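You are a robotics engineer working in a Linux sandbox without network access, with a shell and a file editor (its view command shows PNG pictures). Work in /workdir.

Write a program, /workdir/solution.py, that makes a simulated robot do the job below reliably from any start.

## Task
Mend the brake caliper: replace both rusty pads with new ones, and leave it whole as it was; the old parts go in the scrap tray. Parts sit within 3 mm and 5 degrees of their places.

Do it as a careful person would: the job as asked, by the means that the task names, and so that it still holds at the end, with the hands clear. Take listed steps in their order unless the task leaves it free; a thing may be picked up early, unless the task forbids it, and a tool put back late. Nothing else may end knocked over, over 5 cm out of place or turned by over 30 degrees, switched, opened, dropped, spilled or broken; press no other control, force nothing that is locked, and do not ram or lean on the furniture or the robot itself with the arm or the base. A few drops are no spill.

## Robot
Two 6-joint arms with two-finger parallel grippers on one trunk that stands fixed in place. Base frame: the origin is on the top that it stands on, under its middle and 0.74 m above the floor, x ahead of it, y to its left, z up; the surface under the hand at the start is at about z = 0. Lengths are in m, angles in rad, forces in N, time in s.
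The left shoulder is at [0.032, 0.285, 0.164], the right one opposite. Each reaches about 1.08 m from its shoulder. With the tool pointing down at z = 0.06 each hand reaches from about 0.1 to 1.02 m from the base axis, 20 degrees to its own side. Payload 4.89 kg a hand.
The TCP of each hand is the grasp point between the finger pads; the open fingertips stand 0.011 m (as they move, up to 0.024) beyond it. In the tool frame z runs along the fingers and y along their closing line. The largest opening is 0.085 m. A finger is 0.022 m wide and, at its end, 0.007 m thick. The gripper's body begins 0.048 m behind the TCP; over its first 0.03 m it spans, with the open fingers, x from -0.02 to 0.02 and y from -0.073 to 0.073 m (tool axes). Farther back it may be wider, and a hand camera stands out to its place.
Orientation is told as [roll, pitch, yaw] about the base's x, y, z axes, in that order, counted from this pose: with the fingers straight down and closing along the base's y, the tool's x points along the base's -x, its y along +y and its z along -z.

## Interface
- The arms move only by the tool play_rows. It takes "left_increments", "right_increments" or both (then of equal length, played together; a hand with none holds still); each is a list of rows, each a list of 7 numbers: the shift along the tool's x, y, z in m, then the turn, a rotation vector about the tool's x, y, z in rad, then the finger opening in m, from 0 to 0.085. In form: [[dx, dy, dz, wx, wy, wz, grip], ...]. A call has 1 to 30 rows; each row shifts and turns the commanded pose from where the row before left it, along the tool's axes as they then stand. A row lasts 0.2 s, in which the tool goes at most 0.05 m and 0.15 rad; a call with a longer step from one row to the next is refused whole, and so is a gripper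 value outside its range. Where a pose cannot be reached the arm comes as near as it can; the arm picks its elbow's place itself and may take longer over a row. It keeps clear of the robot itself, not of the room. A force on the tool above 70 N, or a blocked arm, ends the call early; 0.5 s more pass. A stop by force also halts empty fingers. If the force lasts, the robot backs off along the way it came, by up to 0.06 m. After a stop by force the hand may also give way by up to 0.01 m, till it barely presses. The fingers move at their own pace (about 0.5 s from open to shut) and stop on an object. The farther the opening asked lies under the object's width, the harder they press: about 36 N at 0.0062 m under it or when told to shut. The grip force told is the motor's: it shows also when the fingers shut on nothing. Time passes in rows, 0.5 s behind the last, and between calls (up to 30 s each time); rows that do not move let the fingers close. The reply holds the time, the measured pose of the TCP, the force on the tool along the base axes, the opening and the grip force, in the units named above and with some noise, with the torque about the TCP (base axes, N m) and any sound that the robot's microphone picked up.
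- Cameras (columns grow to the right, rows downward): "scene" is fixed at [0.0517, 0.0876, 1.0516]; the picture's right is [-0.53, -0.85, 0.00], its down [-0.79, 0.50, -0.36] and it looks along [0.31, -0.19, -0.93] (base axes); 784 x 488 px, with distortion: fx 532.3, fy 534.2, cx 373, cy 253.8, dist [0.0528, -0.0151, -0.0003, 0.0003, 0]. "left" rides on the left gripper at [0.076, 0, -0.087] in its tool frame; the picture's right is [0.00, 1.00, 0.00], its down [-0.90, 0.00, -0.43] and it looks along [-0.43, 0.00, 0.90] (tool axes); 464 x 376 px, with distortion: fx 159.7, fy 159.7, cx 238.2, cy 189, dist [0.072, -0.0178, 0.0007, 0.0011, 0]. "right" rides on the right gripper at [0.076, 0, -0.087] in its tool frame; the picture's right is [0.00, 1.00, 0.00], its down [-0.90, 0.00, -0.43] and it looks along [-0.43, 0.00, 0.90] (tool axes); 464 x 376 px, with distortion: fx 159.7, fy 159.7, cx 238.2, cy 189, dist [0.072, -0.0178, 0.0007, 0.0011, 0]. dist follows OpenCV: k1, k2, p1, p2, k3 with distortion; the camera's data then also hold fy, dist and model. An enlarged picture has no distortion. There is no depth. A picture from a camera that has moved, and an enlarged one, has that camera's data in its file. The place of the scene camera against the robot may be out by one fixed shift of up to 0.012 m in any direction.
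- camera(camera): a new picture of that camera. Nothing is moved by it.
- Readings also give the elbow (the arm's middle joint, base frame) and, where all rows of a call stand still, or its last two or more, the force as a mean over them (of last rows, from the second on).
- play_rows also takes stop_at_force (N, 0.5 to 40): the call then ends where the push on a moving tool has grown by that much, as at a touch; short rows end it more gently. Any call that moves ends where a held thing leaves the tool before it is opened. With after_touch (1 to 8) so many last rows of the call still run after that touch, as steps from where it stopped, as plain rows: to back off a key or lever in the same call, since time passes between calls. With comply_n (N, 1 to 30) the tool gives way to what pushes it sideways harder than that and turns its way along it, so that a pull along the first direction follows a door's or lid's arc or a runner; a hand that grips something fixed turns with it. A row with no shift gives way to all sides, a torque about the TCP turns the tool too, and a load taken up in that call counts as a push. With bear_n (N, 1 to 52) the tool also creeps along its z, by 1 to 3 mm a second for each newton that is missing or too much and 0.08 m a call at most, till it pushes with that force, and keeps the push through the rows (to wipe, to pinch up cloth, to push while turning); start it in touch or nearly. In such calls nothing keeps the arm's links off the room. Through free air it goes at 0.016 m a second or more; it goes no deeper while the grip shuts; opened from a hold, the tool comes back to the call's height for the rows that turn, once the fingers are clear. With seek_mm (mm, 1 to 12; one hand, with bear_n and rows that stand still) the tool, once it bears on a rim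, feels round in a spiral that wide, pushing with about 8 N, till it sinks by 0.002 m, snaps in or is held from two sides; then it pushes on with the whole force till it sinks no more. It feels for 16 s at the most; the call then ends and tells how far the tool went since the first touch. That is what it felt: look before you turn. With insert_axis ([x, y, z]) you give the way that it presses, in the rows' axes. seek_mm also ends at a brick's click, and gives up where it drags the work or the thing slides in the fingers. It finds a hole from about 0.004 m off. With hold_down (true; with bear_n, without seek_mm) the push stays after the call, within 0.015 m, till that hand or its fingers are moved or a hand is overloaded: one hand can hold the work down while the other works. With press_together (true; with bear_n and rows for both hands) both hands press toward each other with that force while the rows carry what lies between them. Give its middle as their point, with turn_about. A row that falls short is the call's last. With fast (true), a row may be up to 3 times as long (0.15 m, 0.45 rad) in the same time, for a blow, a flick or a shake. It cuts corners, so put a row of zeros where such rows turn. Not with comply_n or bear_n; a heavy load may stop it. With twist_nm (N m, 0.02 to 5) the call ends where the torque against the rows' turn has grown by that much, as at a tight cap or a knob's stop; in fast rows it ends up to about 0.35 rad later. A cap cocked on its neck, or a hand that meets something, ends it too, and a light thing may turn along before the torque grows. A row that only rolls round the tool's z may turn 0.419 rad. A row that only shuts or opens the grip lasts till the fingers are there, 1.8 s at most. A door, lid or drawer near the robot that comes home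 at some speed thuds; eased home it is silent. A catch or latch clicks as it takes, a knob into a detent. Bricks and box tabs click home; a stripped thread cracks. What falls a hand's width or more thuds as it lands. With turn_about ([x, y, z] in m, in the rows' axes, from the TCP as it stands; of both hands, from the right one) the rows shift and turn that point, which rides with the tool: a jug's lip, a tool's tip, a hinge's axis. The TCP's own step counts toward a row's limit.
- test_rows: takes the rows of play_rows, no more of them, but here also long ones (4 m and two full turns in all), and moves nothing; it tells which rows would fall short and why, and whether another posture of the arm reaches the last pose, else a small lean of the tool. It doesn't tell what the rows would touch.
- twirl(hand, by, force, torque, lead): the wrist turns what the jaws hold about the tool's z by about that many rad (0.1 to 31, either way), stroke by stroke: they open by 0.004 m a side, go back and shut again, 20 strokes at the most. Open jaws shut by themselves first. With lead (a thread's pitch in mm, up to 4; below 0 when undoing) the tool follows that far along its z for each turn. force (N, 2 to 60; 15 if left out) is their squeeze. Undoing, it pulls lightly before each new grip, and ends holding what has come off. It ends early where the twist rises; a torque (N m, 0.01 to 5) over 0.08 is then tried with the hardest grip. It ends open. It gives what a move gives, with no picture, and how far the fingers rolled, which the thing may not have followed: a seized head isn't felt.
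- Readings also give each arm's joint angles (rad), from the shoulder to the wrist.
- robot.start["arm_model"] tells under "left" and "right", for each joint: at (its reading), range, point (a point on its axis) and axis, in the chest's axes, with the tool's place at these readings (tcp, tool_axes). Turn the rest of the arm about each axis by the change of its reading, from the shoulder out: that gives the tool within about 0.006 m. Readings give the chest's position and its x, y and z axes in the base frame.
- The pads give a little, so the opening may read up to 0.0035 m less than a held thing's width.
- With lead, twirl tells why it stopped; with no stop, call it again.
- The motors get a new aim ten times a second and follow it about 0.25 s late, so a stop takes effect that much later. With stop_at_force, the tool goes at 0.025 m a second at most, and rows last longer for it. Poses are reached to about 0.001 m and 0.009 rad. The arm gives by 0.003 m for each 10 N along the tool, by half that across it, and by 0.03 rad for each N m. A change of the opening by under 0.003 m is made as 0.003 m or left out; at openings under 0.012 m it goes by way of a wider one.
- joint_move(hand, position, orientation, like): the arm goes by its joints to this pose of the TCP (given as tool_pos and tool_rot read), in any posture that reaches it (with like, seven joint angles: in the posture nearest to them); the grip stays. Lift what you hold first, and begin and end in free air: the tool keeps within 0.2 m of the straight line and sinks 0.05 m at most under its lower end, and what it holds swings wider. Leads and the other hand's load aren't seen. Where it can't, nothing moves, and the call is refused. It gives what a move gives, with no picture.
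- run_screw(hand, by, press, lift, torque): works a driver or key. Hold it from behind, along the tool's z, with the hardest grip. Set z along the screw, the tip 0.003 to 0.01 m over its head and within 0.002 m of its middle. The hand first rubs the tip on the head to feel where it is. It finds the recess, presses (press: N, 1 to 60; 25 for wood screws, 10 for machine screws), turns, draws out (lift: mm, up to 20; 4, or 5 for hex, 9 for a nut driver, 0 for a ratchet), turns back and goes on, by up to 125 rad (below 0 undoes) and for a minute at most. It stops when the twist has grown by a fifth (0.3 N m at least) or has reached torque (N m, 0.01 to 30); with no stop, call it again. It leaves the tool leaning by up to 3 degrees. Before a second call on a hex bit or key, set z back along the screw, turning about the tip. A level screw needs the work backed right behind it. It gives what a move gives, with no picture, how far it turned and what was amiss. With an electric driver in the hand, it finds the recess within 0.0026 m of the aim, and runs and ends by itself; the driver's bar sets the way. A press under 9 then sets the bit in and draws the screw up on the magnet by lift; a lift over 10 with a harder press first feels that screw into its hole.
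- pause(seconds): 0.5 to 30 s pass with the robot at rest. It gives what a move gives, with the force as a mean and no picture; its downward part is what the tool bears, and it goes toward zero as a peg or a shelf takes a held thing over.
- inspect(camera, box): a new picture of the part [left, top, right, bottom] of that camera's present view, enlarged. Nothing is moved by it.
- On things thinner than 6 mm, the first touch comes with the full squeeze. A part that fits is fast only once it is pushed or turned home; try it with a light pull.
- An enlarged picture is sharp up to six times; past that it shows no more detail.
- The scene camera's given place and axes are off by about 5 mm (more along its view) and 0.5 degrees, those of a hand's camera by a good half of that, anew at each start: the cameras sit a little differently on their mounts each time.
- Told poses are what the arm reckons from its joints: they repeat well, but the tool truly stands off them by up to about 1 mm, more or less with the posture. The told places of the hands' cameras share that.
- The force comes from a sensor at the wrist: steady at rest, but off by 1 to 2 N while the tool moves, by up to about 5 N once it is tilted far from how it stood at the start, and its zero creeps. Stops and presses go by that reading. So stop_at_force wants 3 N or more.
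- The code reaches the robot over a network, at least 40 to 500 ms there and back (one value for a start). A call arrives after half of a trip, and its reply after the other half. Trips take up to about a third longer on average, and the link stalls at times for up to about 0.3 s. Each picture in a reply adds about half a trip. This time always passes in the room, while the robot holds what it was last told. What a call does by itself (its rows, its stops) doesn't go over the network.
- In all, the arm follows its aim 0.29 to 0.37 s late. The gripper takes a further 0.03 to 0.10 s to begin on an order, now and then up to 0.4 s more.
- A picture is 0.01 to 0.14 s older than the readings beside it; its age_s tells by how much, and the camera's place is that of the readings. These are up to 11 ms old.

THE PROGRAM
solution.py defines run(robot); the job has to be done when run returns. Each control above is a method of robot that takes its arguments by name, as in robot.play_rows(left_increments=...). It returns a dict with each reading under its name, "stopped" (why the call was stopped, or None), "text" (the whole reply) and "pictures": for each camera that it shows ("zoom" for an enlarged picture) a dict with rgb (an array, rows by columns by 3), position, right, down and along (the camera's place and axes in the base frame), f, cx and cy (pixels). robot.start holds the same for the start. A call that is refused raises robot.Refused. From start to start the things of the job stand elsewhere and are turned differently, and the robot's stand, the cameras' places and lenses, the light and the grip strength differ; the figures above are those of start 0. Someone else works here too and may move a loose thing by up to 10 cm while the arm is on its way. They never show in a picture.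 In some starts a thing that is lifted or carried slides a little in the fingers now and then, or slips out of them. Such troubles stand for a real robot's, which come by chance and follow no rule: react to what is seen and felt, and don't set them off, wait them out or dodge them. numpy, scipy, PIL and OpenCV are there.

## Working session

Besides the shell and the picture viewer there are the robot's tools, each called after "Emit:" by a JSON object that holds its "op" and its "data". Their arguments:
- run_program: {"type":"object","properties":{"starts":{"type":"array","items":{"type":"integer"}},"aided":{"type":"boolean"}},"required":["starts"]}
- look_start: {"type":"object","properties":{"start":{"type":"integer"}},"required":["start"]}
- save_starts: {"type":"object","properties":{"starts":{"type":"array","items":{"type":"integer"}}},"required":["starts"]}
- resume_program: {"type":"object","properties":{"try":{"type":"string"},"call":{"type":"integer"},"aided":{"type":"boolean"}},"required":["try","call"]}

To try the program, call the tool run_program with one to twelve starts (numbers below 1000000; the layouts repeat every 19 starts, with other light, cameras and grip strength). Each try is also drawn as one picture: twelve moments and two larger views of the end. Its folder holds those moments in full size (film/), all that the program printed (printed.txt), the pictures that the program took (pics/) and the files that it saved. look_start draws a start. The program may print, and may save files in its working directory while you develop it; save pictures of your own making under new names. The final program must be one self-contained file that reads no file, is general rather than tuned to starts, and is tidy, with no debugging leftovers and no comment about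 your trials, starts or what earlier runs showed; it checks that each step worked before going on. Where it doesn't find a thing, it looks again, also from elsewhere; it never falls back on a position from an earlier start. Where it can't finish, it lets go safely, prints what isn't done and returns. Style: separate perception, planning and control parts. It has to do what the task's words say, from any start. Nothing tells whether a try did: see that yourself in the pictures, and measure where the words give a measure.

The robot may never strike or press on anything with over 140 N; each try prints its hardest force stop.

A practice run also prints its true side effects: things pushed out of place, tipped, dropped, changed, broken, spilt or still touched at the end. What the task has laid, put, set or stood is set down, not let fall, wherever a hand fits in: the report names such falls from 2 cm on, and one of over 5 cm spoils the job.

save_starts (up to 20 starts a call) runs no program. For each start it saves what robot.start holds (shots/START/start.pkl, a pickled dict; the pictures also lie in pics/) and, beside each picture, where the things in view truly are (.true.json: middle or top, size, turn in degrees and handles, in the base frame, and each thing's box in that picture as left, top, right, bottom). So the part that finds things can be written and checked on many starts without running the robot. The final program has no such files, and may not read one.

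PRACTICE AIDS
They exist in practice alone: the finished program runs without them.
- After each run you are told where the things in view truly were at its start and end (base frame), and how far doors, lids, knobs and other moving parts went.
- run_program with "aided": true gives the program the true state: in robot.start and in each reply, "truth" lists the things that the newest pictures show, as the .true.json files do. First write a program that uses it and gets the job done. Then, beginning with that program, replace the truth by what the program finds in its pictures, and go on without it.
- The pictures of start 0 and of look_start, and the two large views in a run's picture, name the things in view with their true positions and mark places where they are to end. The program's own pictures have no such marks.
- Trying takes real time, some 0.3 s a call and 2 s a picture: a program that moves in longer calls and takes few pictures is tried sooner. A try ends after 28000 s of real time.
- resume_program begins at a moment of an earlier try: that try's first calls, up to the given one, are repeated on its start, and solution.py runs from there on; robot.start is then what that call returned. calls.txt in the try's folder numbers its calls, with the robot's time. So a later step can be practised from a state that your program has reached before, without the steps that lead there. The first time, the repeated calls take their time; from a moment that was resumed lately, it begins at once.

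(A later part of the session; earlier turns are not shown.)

View /tmp/ends.jpg

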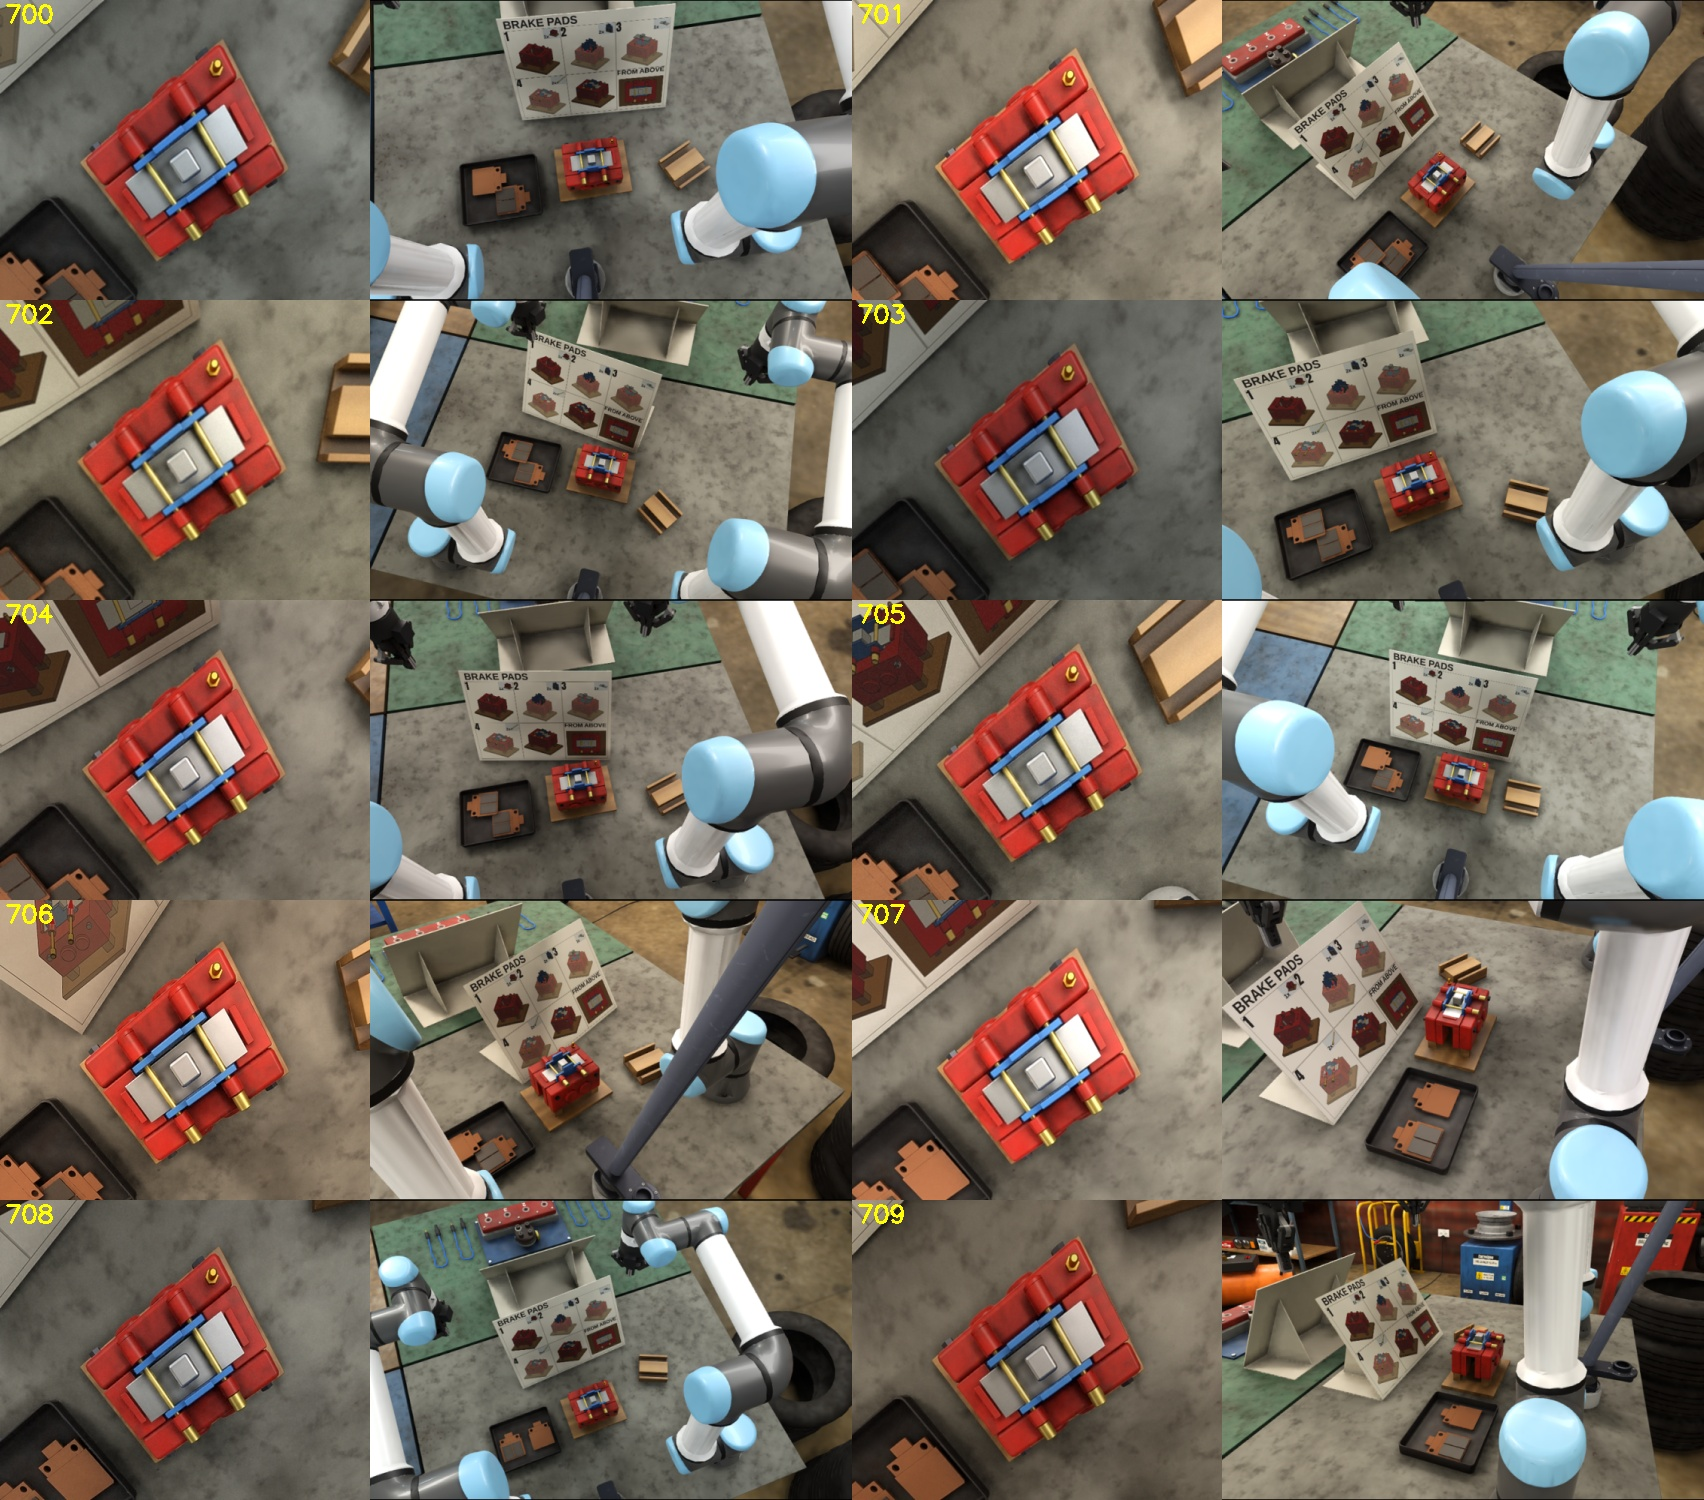

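Emit:
{"op": "run_program", "data": {"starts": [710,711,712,713,714,715,716,717,718]}}

```text
start 710: the program ran to its end; ended at 858 s after 389 calls; force stops 0; side effects: none; picture: runs/048_start710/film.png
truly, at the start (base frame, m): new blue pad middle [0.395, -0.234, 0.054], turned -111.0 degrees; new blue pad middle [0.34, -0.213, 0.054], turned 69.0 degrees; anti-rattle plate middle [0.33, 0.04, 0.123], turned -90.0 degrees; retaining pin middle [0.324, 0.066, 0.119], turned -90.0 degrees; retaining pin middle [0.324, 0.014, 0.119], turned -90.0 degrees; rusty pad middle [0.353, 0.04, 0.096], turned -90.0 degrees; rusty pad middle [0.307, 0.04, 0.096], turned 90.0 degrees; scrap tray inside top [0.315, 0.295, 0.004], turned -90.0 degrees; leaflet middle [0.569, 0.147, 0.133], turned -89.0 degrees; pad stand middle [0.367, -0.224, 0.017], turned -111.0 degrees; four-piston caliper middle [0.33, 0.04, 0.065], turned -90.0 degrees
truly, at the end (base frame, m): new blue pad middle [0.349, 0.041, 0.096], turned -90.0 degrees; new blue pad middle [0.313, 0.04, 0.096], turned 90.0 degrees; anti-rattle plate middle [0.331, 0.04, 0.123], turned -90.0 degrees; retaining pin middle [0.325, 0.066, 0.12], turned -90.0 degrees; retaining pin middle [0.325, 0.014, 0.12], turned -90.0 degrees; rusty pad middle [0.348, 0.337, 0.012], turned 0.0 degrees; rusty pad middle [0.286, 0.269, 0.008], turned -180.0 degrees; scrap tray inside top [0.315, 0.295, 0.004], turned -90.0 degrees; leaflet middle [0.569, 0.147, 0.133], turned -89.0 degrees; pad stand middle [0.367, -0.223, 0.017], turned -111.0 degrees
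find: caliper
find: pad stand
find: scrap tray
survey: caliper
draw: pin
draw: pin
lay aside: anti-rattle plate
scrap: rusty pad
scrap: rusty pad
seat: new pad
seat: new pad
seat: anti-rattle plate
push home: pin
push home: pin
review: caliper
The caliper is mended.

start 711: the program ran to its end; ended at 829 s after 401 calls; force stops 0; side effects: none; picture: runs/048_start711/film.png
truly, at the start (base frame, m): new blue pad middle [0.326, -0.285, 0.054], turned -94.0 degrees; new blue pad middle [0.268, -0.282, 0.054], turned 86.0 degrees; anti-rattle plate middle [0.38, -0.06, 0.123], turned -90.0 degrees; retaining pin middle [0.374, -0.034, 0.119], turned -90.0 degrees; retaining pin middle [0.374, -0.086, 0.119], turned -90.0 degrees; rusty pad middle [0.403, -0.06, 0.096], turned -90.0 degrees; rusty pad middle [0.357, -0.06, 0.096], turned 90.0 degrees; scrap tray inside top [0.365, 0.195, 0.004], turned -90.0 degrees; leaflet middle [0.64, 0.057, 0.133], turned -88.0 degrees; scrap tray middle [0.365, 0.195, 0.014], turned -90.0 degrees; four-piston caliper middle [0.38, -0.06, 0.065], turned -90.0 degrees; pad stand middle [0.297, -0.283, 0.017], turned -94.0 degrees
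truly, at the end (base frame, m): new blue pad middle [0.399, -0.061, 0.096], turned -90.0 degrees; new blue pad middle [0.363, -0.06, 0.096], turned 90.0 degrees; anti-rattle plate middle [0.38, -0.06, 0.123], turned -90.0 degrees; retaining pin middle [0.375, -0.034, 0.12], turned -90.0 degrees; retaining pin middle [0.375, -0.086, 0.12], turned -90.0 degrees; rusty pad middle [0.396, 0.231, 0.008], turned 0.0 degrees; rusty pad middle [0.372, 0.141, 0.008], turned 90.0 degrees; scrap tray inside top [0.365, 0.195, 0.004], turned -90.0 degrees; leaflet middle [0.64, 0.057, 0.133], turned -88.0 degrees
find: caliper
find: pad stand
find: scrap tray
survey: caliper
draw: pin
draw: pin
lay aside: anti-rattle plate
scrap: rusty pad
scrap: rusty pad
seat: new pad
seat: new pad
seat: anti-rattle plate
push home: pin
push home: pin
review: caliper
The caliper is mended.

start 712: the program ran to its end; ended at 920 s after 422 calls; force stops 0; side effects: none; picture: runs/048_start712/film.png
truly, at the start (base frame, m): new blue pad middle [0.379, -0.304, 0.054], turned -78.0 degrees; new blue pad middle [0.323, -0.316, 0.054], turned 102.0 degrees; anti-rattle plate middle [0.38, -0.11, 0.123], turned -90.0 degrees; retaining pin middle [0.374, -0.084, 0.119], turned -90.0 degrees; retaining pin middle [0.374, -0.136, 0.119], turned -90.0 degrees; rusty pad middle [0.403, -0.11, 0.096], turned -90.0 degrees; rusty pad middle [0.357, -0.11, 0.096], turned 90.0 degrees; scrap tray inside top [0.365, 0.145, 0.004], turned -90.0 degrees; leaflet middle [0.646, -0.019, 0.133], turned -87.0 degrees; four-piston caliper middle [0.38, -0.11, 0.065], turned -90.0 degrees; scrap tray middle [0.365, 0.145, 0.014], turned -90.0 degrees; pad stand middle [0.351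, -0.31, 0.017], turned -78.0 degrees
truly, at the end (base frame, m): new blue pad middle [0.399, -0.11, 0.096], turned -90.0 degrees; new blue pad middle [0.363, -0.11, 0.096], turned 90.0 degrees; anti-rattle plate middle [0.38, -0.11, 0.123], turned -90.0 degrees; retaining pin middle [0.375, -0.084, 0.12], turned -90.0 degrees; retaining pin middle [0.375, -0.136, 0.12], turned -90.0 degrees; rusty pad middle [0.396, 0.182, 0.008], turned 0.0 degrees; rusty pad middle [0.369, 0.094, 0.008], turned 90.0 degrees; scrap tray inside top [0.365, 0.145, 0.004], turned -90.0 degrees; leaflet middle [0.646, -0.019, 0.133], turned -87.0 degrees; four-piston caliper middle [0.381, -0.11, 0.065], turned -90.0 degrees; pad stand middle [0.35, -0.31, 0.017], turned -78.0 degrees
find: caliper
find: pad stand
find: scrap tray
survey: caliper
draw: pin
draw: pin
lay aside: anti-rattle plate
scrap: rusty pad
scrap: rusty pad
seat: new pad
seat: new pad
seat: anti-rattle plate
  the right arm stopped in row 8 (right hand): the held thing left the tool; the commanded pose is now the measured one
find: anti-rattle plate
seat: anti-rattle plate
push home: pin
push home: pin
review: caliper
The caliper is mended.

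start 713: the program ran to its end; ended at 820 s after 403 calls; force stops 0; side effects: none; picture: runs/048_start713/film.png
truly, at the start (base frame, m): new blue pad middle [0.226, -0.187, 0.054], turned -73.0 degrees; new blue pad middle [0.17, -0.204, 0.054], turned 107.0 degrees; anti-rattle plate middle [0.33, 0.04, 0.123], turned -90.0 degrees; retaining pin middle [0.324, 0.066, 0.119], turned -90.0 degrees; retaining pin middle [0.324, 0.014, 0.119], turned -90.0 degrees; rusty pad middle [0.353, 0.04, 0.096], turned -90.0 degrees; rusty pad middle [0.307, 0.04, 0.096], turned 90.0 degrees; scrap tray inside top [0.315, 0.295, 0.004], turned -90.0 degrees; leaflet middle [0.601, 0.088, 0.133], turned -87.0 degrees; four-piston caliper middle [0.33, 0.04, 0.065], turned -90.0 degrees; scrap tray middle [0.315, 0.295, 0.014], turned -90.0 degrees
truly, at the end (base frame, m): new blue pad middle [0.349, 0.039, 0.096], turned -90.0 degrees; new blue pad middle [0.313, 0.038, 0.096], turned 90.0 degrees; anti-rattle plate middle [0.332, 0.04, 0.123], turned -90.0 degrees; retaining pin middle [0.325, 0.065, 0.12], turned -90.0 degrees; retaining pin middle [0.325, 0.013, 0.12], turned -90.0 degrees; rusty pad middle [0.35, 0.332, 0.012], turned -1.0 degrees; rusty pad middle [0.285, 0.272, 0.008], turned -180.0 degrees; scrap tray inside top [0.315, 0.295, 0.004], turned -90.0 degrees; leaflet middle [0.601, 0.088, 0.133], turned -87.0 degrees
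find: caliper
find: pad stand
find: scrap tray
survey: caliper
draw: pin
draw: pin
lay aside: anti-rattle plate
scrap: rusty pad
scrap: rusty pad
seat: new pad
seat: new pad
seat: anti-rattle plate
push home: pin
push home: pin
review: caliper
The caliper is mended.

start 714: the program ran to its end; ended at 805 s after 401 calls; force stops 0; side effects: none; picture: runs/048_start714/film.png
truly, at the start (base frame, m): new blue pad middle [0.348, -0.238, 0.054], turned -62.0 degrees; new blue pad middle [0.296, -0.265, 0.054], turned 118.0 degrees; anti-rattle plate middle [0.33, -0.01, 0.123], turned -90.0 degrees; retaining pin middle [0.324, 0.016, 0.119], turned -90.0 degrees; retaining pin middle [0.324, -0.036, 0.119], turned -90.0 degrees; rusty pad middle [0.353, -0.01, 0.096], turned -90.0 degrees; rusty pad middle [0.307, -0.01, 0.096], turned 90.0 degrees; scrap tray inside top [0.315, 0.245, 0.004], turned -90.0 degrees; leaflet middle [0.583, -0.031, 0.133], turned -91.0 degrees; pad stand middle [0.322, -0.252, 0.017], turned -62.0 degrees; four-piston caliper middle [0.33, -0.01, 0.065], turned -90.0 degrees; scrap tray middle [0.315, 0.245, 0.014], turned -90.0 degrees
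truly, at the end (base frame, m): new blue pad middle [0.349, -0.01, 0.096], turned -90.0 degrees; new blue pad middle [0.313, -0.009, 0.096], turned 90.0 degrees; anti-rattle plate middle [0.331, -0.009, 0.123], turned -90.0 degrees; retaining pin middle [0.325, 0.016, 0.12], turned -90.0 degrees; retaining pin middle [0.325, -0.036, 0.12], turned -90.0 degrees; rusty pad middle [0.35, 0.286, 0.012], turned -1.0 degrees; rusty pad middle [0.286, 0.22, 0.008], turned 180.0 degrees; scrap tray inside top [0.315, 0.245, 0.004], turned -90.0 degrees; leaflet middle [0.583, -0.031, 0.133], turned -91.0 degrees
find: caliper
find: pad stand
find: scrap tray
survey: caliper
draw: pin
draw: pin
lay aside: anti-rattle plate
scrap: rusty pad
scrap: rusty pad
seat: new pad
seat: new pad
seat: anti-rattle plate
push home: pin
push home: pin
review: caliper
The caliper is mended.

start 715: the program ran to its end; ended at 800 s after 391 calls; force stops 0; side effects: none; picture: runs/048_start715/film.png
truly, at the start (base frame, m): new blue pad middle [0.463, -0.339, 0.054], turned -123.0 degrees; new blue pad middle [0.414, -0.307, 0.054], turned 57.0 degrees; anti-rattle plate middle [0.38, -0.06, 0.123], turned -90.0 degrees; retaining pin middle [0.374, -0.034, 0.119], turned -90.0 degrees; retaining pin middle [0.374, -0.086, 0.119], turned -90.0 degrees; rusty pad middle [0.403, -0.06, 0.096], turned -90.0 degrees; rusty pad middle [0.357, -0.06, 0.096], turned 90.0 degrees; scrap tray inside top [0.365, 0.195, 0.004], turned -90.0 degrees; leaflet middle [0.64, -0.084, 0.133], turned -92.0 degrees; four-piston caliper middle [0.38, -0.06, 0.065], turned -90.0 degrees; pad stand middle [0.439, -0.323, 0.017], turned -123.0 degrees; scrap tray middle [0.365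, 0.195, 0.014], turned -90.0 degrees
truly, at the end (base frame, m): new blue pad middle [0.399, -0.059, 0.096], turned -90.0 degrees; new blue pad middle [0.363, -0.059, 0.096], turned 90.0 degrees; anti-rattle plate middle [0.381, -0.059, 0.123], turned -90.0 degrees; retaining pin middle [0.375, -0.033, 0.12], turned -90.0 degrees; retaining pin middle [0.375, -0.085, 0.12], turned -89.0 degrees; rusty pad middle [0.36, 0.246, 0.008], turned -90.0 degrees; rusty pad middle [0.363, 0.142, 0.008], turned 89.0 degrees; scrap tray inside top [0.365, 0.195, 0.004], turned -90.0 degrees; leaflet middle [0.64, -0.084, 0.133], turned -92.0 degrees; pad stand middle [0.438, -0.323, 0.017], turned -123.0 degrees
find: caliper
find: pad stand
find: scrap tray
survey: caliper
draw: pin
draw: pin
lay aside: anti-rattle plate
scrap: rusty pad
scrap: rusty pad
seat: new pad
seat: new pad
seat: anti-rattle plate
push home: pin
push home: pin
review: caliper
The caliper is mended.

start 716: the program ran to its end; ended at 947 s after 459 calls; force stops 0; side effects: none; picture: runs/048_start716/film.png
truly, at the start (base frame, m): new blue pad middle [0.308, -0.295, 0.054], turned -113.0 degrees; new blue pad middle [0.254, -0.272, 0.054], turned 67.0 degrees; anti-rattle plate middle [0.33, -0.06, 0.123], turned -90.0 degrees; retaining pin middle [0.324, -0.034, 0.119], turned -90.0 degrees; retaining pin middle [0.324, -0.086, 0.119], turned -90.0 degrees; rusty pad middle [0.353, -0.06, 0.096], turned -90.0 degrees; rusty pad middle [0.307, -0.06, 0.096], turned 90.0 degrees; scrap tray inside top [0.315, 0.195, 0.004], turned -90.0 degrees; leaflet middle [0.556, -0.068, 0.133], turned -87.0 degrees; four-piston caliper middle [0.33, -0.06, 0.065],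 turned -90.0 degrees; scrap tray middle [0.315, 0.195, 0.014], turned -90.0 degrees
truly, at the end (base frame, m): new blue pad middle [0.351, -0.06, 0.096], turned -90.0 degrees; new blue pad middle [0.315, -0.061, 0.096], turned 90.0 degrees; anti-rattle plate middle [0.332, -0.061, 0.123], turned -90.0 degrees; retaining pin middle [0.327, -0.034, 0.12], turned -90.0 degrees; retaining pin middle [0.327, -0.086, 0.12], turned -90.0 degrees; rusty pad middle [0.284, 0.229, 0.008], turned 1.0 degrees; rusty pad middle [0.347, 0.164, 0.008], turned -180.0 degrees; scrap tray inside top [0.315, 0.195, 0.004], turned -90.0 degrees; leaflet middle [0.556, -0.068, 0.133], turned -87.0 degrees
find: caliper
find: pad stand
find: scrap tray
survey: caliper
draw: pin
draw: pin
lay aside: anti-rattle plate
scrap: rusty pad
scrap: rusty pad
seat: new pad
seat: new pad
seat: anti-rattle plate
push home: pin
push home: pin
  the fingers have slid off the head of the pin
  the pin has not gone home
push home: pin
review: caliper
The caliper is mended.

start 717: the program ran to its end; ended at 862 s after 402 calls; force stops 0; side effects: none; picture: runs/048_start717/film.png
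truly, at the start (base frame, m): new blue pad middle [0.381, -0.176, 0.054], turned -85.0 degrees; new blue pad middle [0.323, -0.181, 0.054], turned 95.0 degrees; anti-rattle plate middle [0.38, 0.04, 0.123], turned -90.0 degrees; retaining pin middle [0.374, 0.066, 0.119], turned -90.0 degrees; retaining pin middle [0.374, 0.014, 0.119], turned -90.0 degrees; rusty pad middle [0.403, 0.04, 0.096], turned -90.0 degrees; rusty pad middle [0.357, 0.04, 0.096], turned 90.0 degrees; scrap tray inside top [0.365, 0.295, 0.004], turned -90.0 degrees; leaflet middle [0.614, -0.029, 0.133], turned -80.0 degrees; pad stand middle [0.352, -0.178, 0.017], turned -85.0 degrees; scrap tray middle [0.365, 0.295, 0.014], turned -90.0 degrees; four-piston caliper middle [0.38, 0.04, 0.065], turned -90.0 degrees
truly, at the end (base frame, m): new blue pad middle [0.399, 0.04, 0.096], turned -90.0 degrees; new blue pad middle [0.363, 0.04, 0.096], turned 90.0 degrees; anti-rattle plate middle [0.38, 0.04, 0.123], turned -90.0 degrees; retaining pin middle [0.375, 0.066, 0.12], turned -90.0 degrees; retaining pin middle [0.375, 0.014, 0.12], turned -90.0 degrees; rusty pad middle [0.398, 0.337, 0.012], turned -1.0 degrees; rusty pad middle [0.334, 0.27, 0.008], turned -180.0 degrees; scrap tray inside top [0.365, 0.295, 0.004], turned -90.0 degrees; leaflet middle [0.614, -0.029, 0.133], turned -80.0 degrees; scrap tray middle [0.365, 0.295, 0.014], turned -90.0 degrees
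find: caliper
find: pad stand
find: scrap tray
survey: caliper
draw: pin
draw: pin
lay aside: anti-rattle plate
scrap: rusty pad
scrap: rusty pad
seat: new pad
seat: new pad
seat: anti-rattle plate
push home: pin
push home: pin
review: caliper
The caliper is mended.

start 718: the program ran to its end; ended at 804 s after 395 calls; force stops 0; side effects: none; picture: runs/048_start718/film.png
truly, at the start (base frame, m): new blue pad middle [0.409, -0.28, 0.054], turned -86.0 degrees; new blue pad middle [0.351, -0.284, 0.054], turned 94.0 degrees; anti-rattle plate middle [0.38, -0.06, 0.123], turned -90.0 degrees; retaining pin middle [0.374, -0.034, 0.119], turned -90.0 degrees; retaining pin middle [0.374, -0.086, 0.119], turned -90.0 degrees; rusty pad middle [0.403, -0.06, 0.096], turned -90.0 degrees; rusty pad middle [0.357, -0.06, 0.096], turned 90.0 degrees; scrap tray inside top [0.365, 0.195, 0.004], turned -90.0 degrees; leaflet middle [0.588, -0.117, 0.133], turned -96.0 degrees; four-piston caliper middle [0.38, -0.06, 0.065], turned -90.0 degrees; scrap tray middle [0.365, 0.195, 0.014], turned -90.0 degrees; pad stand middle [0.38, -0.282, 0.017], turned -86.0 degrees
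truly, at the end (base frame, m): new blue pad middle [0.399, -0.061, 0.096], turned -90.0 degrees; new blue pad middle [0.363, -0.06, 0.096], turned 90.0 degrees; anti-rattle plate middle [0.38, -0.06, 0.123], turned -90.0 degrees; retaining pin middle [0.375, -0.034, 0.12], turned -90.0 degrees; retaining pin middle [0.374, -0.086, 0.12], turned -90.0 degrees; rusty pad middle [0.397, 0.236, 0.008], turned 0.0 degrees; rusty pad middle [0.371, 0.143, 0.008], turned 90.0 degrees; scrap tray inside top [0.365, 0.195, 0.004], turned -90.0 degrees; leaflet middle [0.588, -0.117, 0.133], turned -96.0 degrees; pad stand middle [0.379, -0.282, 0.017], turned -86.0 degrees
find: caliper
find: pad stand
find: scrap tray
survey: caliper
draw: pin
draw: pin
lay aside: anti-rattle plate
scrap: rusty pad
scrap: rusty pad
seat: new pad
seat: new pad
seat: anti-rattle plate
push home: pin
push home: pin
review: caliper
The caliper is mended.
```

```bash
cd /workdir && python - <<'E'
import cv2,numpy as np,glob
ims=[]
for s in range(710,719):
    f=sorted(glob.glob(f'runs/048_start{s}/pics/*_zoom.png'))
    a=cv2.resize(cv2.imread(f[-11]),(370,300),interpolation=cv2.INTER_AREA)
    e=cv2.imread(sorted(glob.glob(f'runs/048_start{s}/film/11_*'))[0]); e=cv2.resize(e,(482,300),interpolation=cv2.INTER_AREA)
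    cv2.putText(a,str(s),(5,22),0,0.8,(0,255,255),2); ims.append(np.hstack([a,e]))
ims.append(ims[0]*0)
cv2.imwrite('/tmp/ends2.jpg',np.vstack([np.hstack(ims[k:k+2]) for k in range(0,10,2)]))
f=sorted(glob.glob('runs/048_start712/pics/*_zoom.png'))[49:65]
ims=[]
for p in f:
    im=cv2.resize(cv2.imread(p),(360,292),interpolation=cv2.INTER_AREA); cv2.putText(im,p[-12:-9],(5,20),0,0.7,(0,255,255),2); ims.append(im)
cv2.imwrite('/tmp/m712.jpg',np.vstack([np.hstack(ims[k:k+4]) for k in range(0,16,4)]))
E
cmp solution.py runs/048_start718/solution.py && echo same; grep -nE "open\(|pickle|truth|imwrite|debug|start [0-9]" solution.py; awk 'length>100' solution.py | wc -l
```

```text
same
0
```

View /tmp/ends2.jpg

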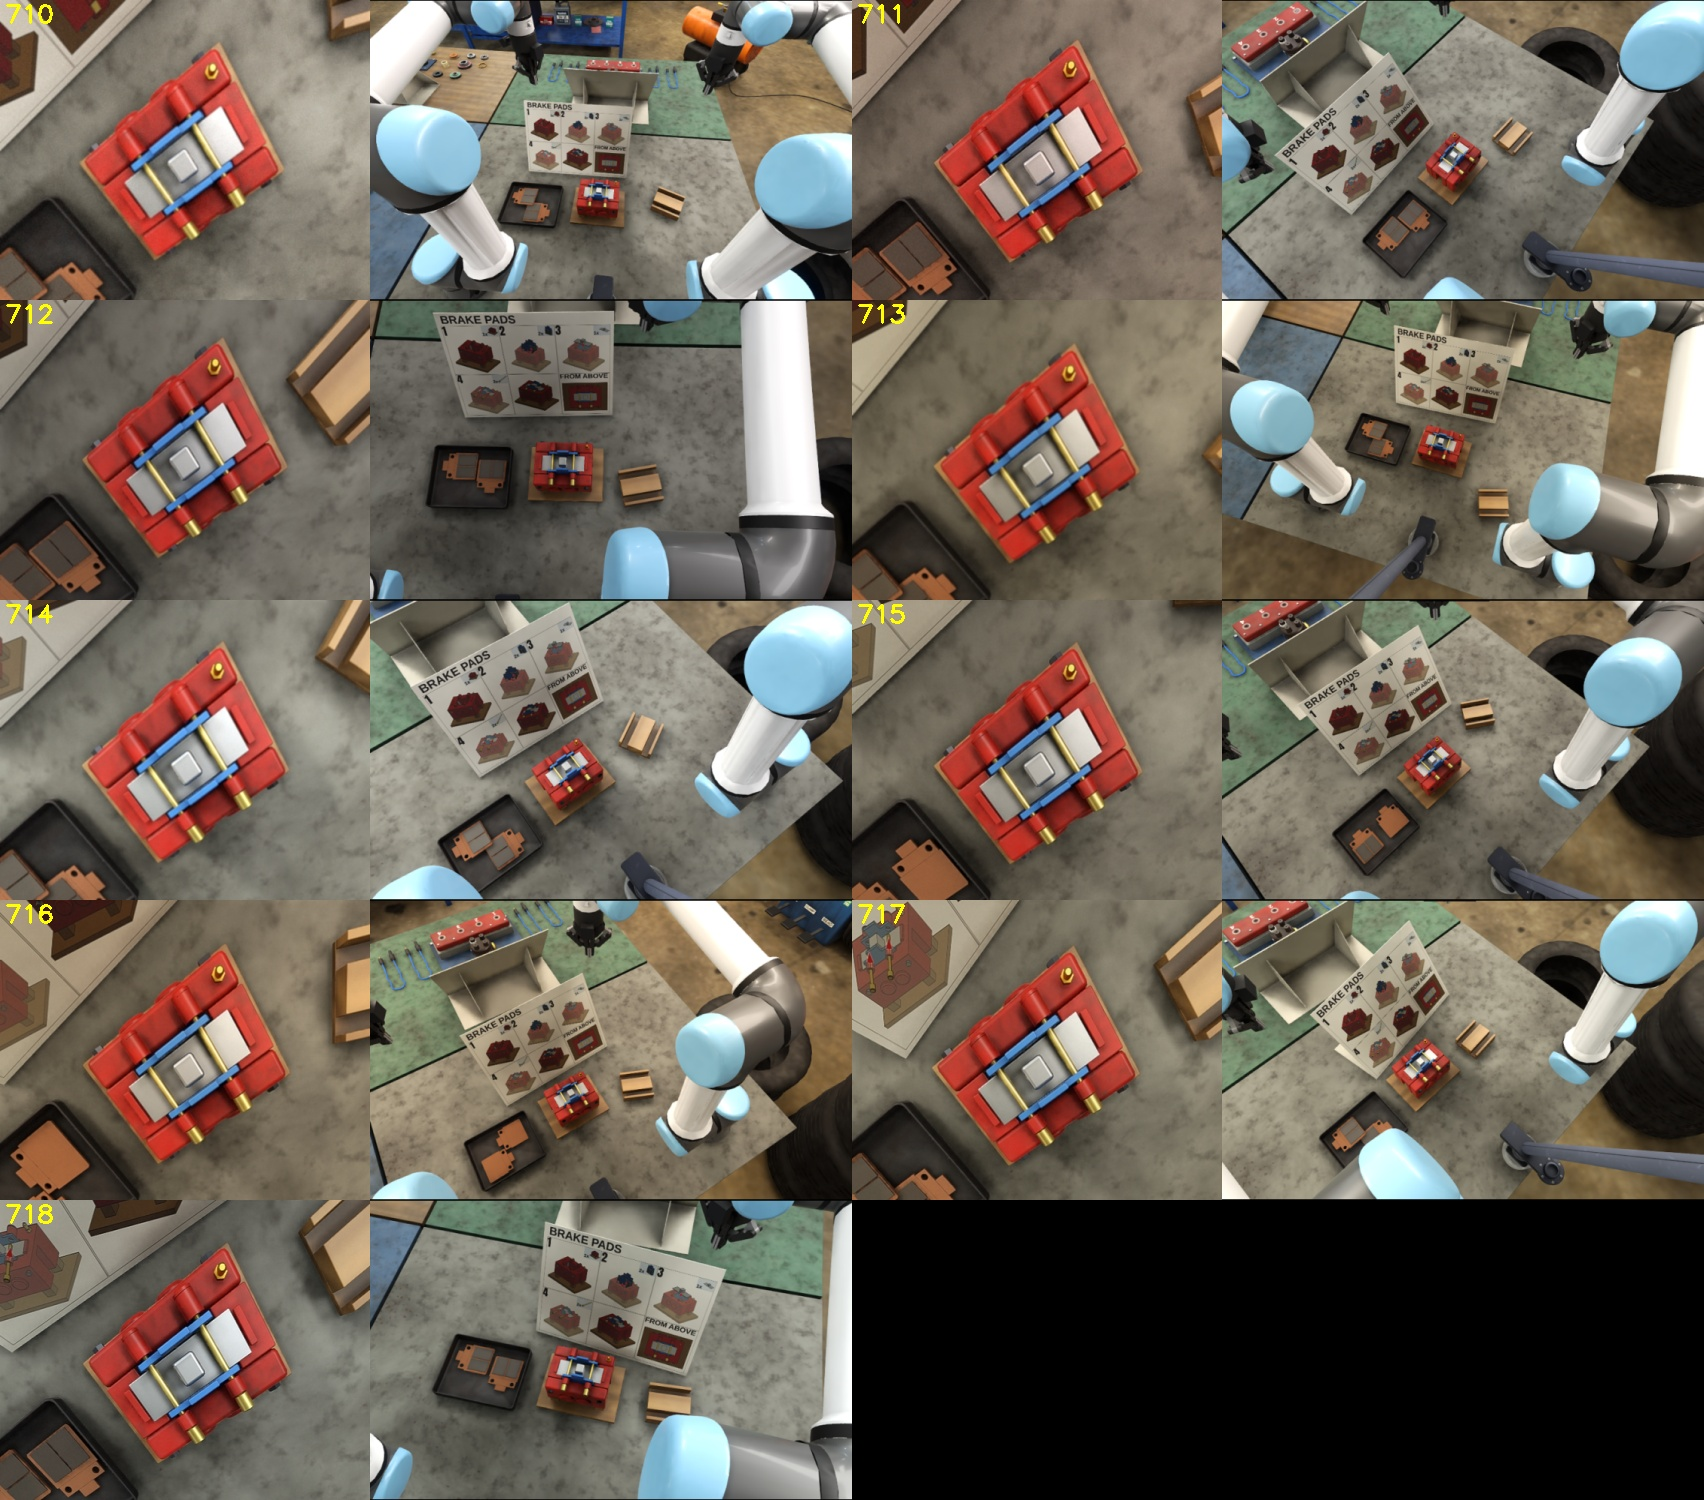

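View /tmp/m712.jpg

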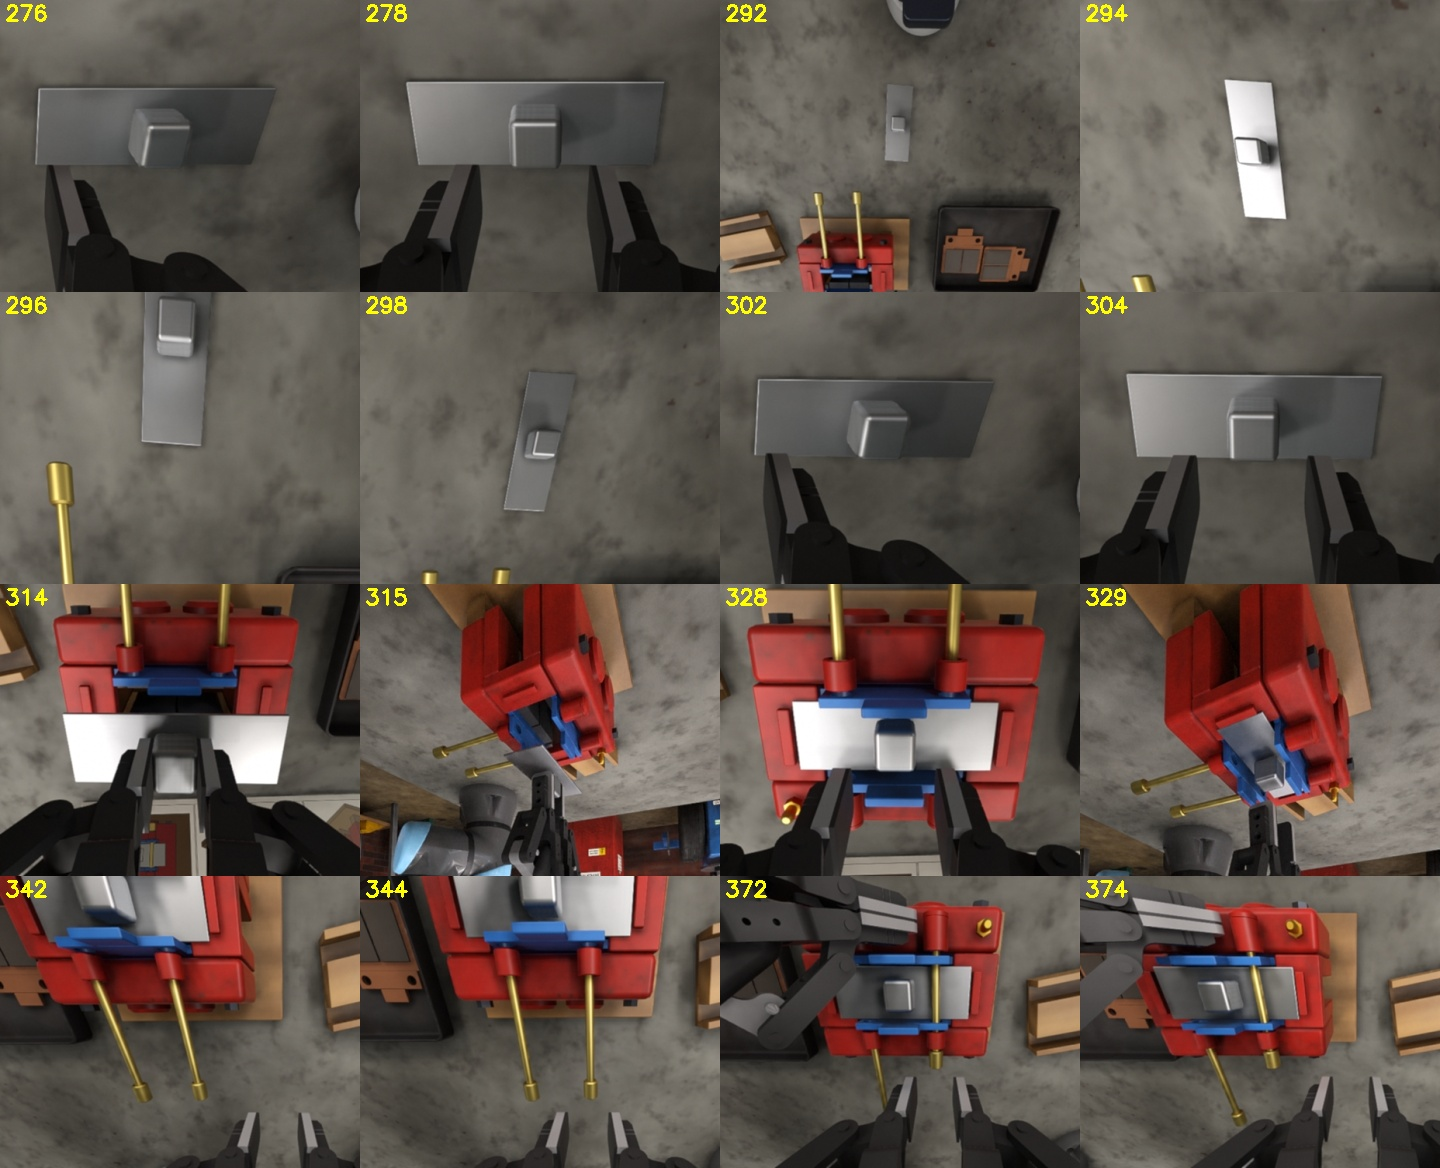

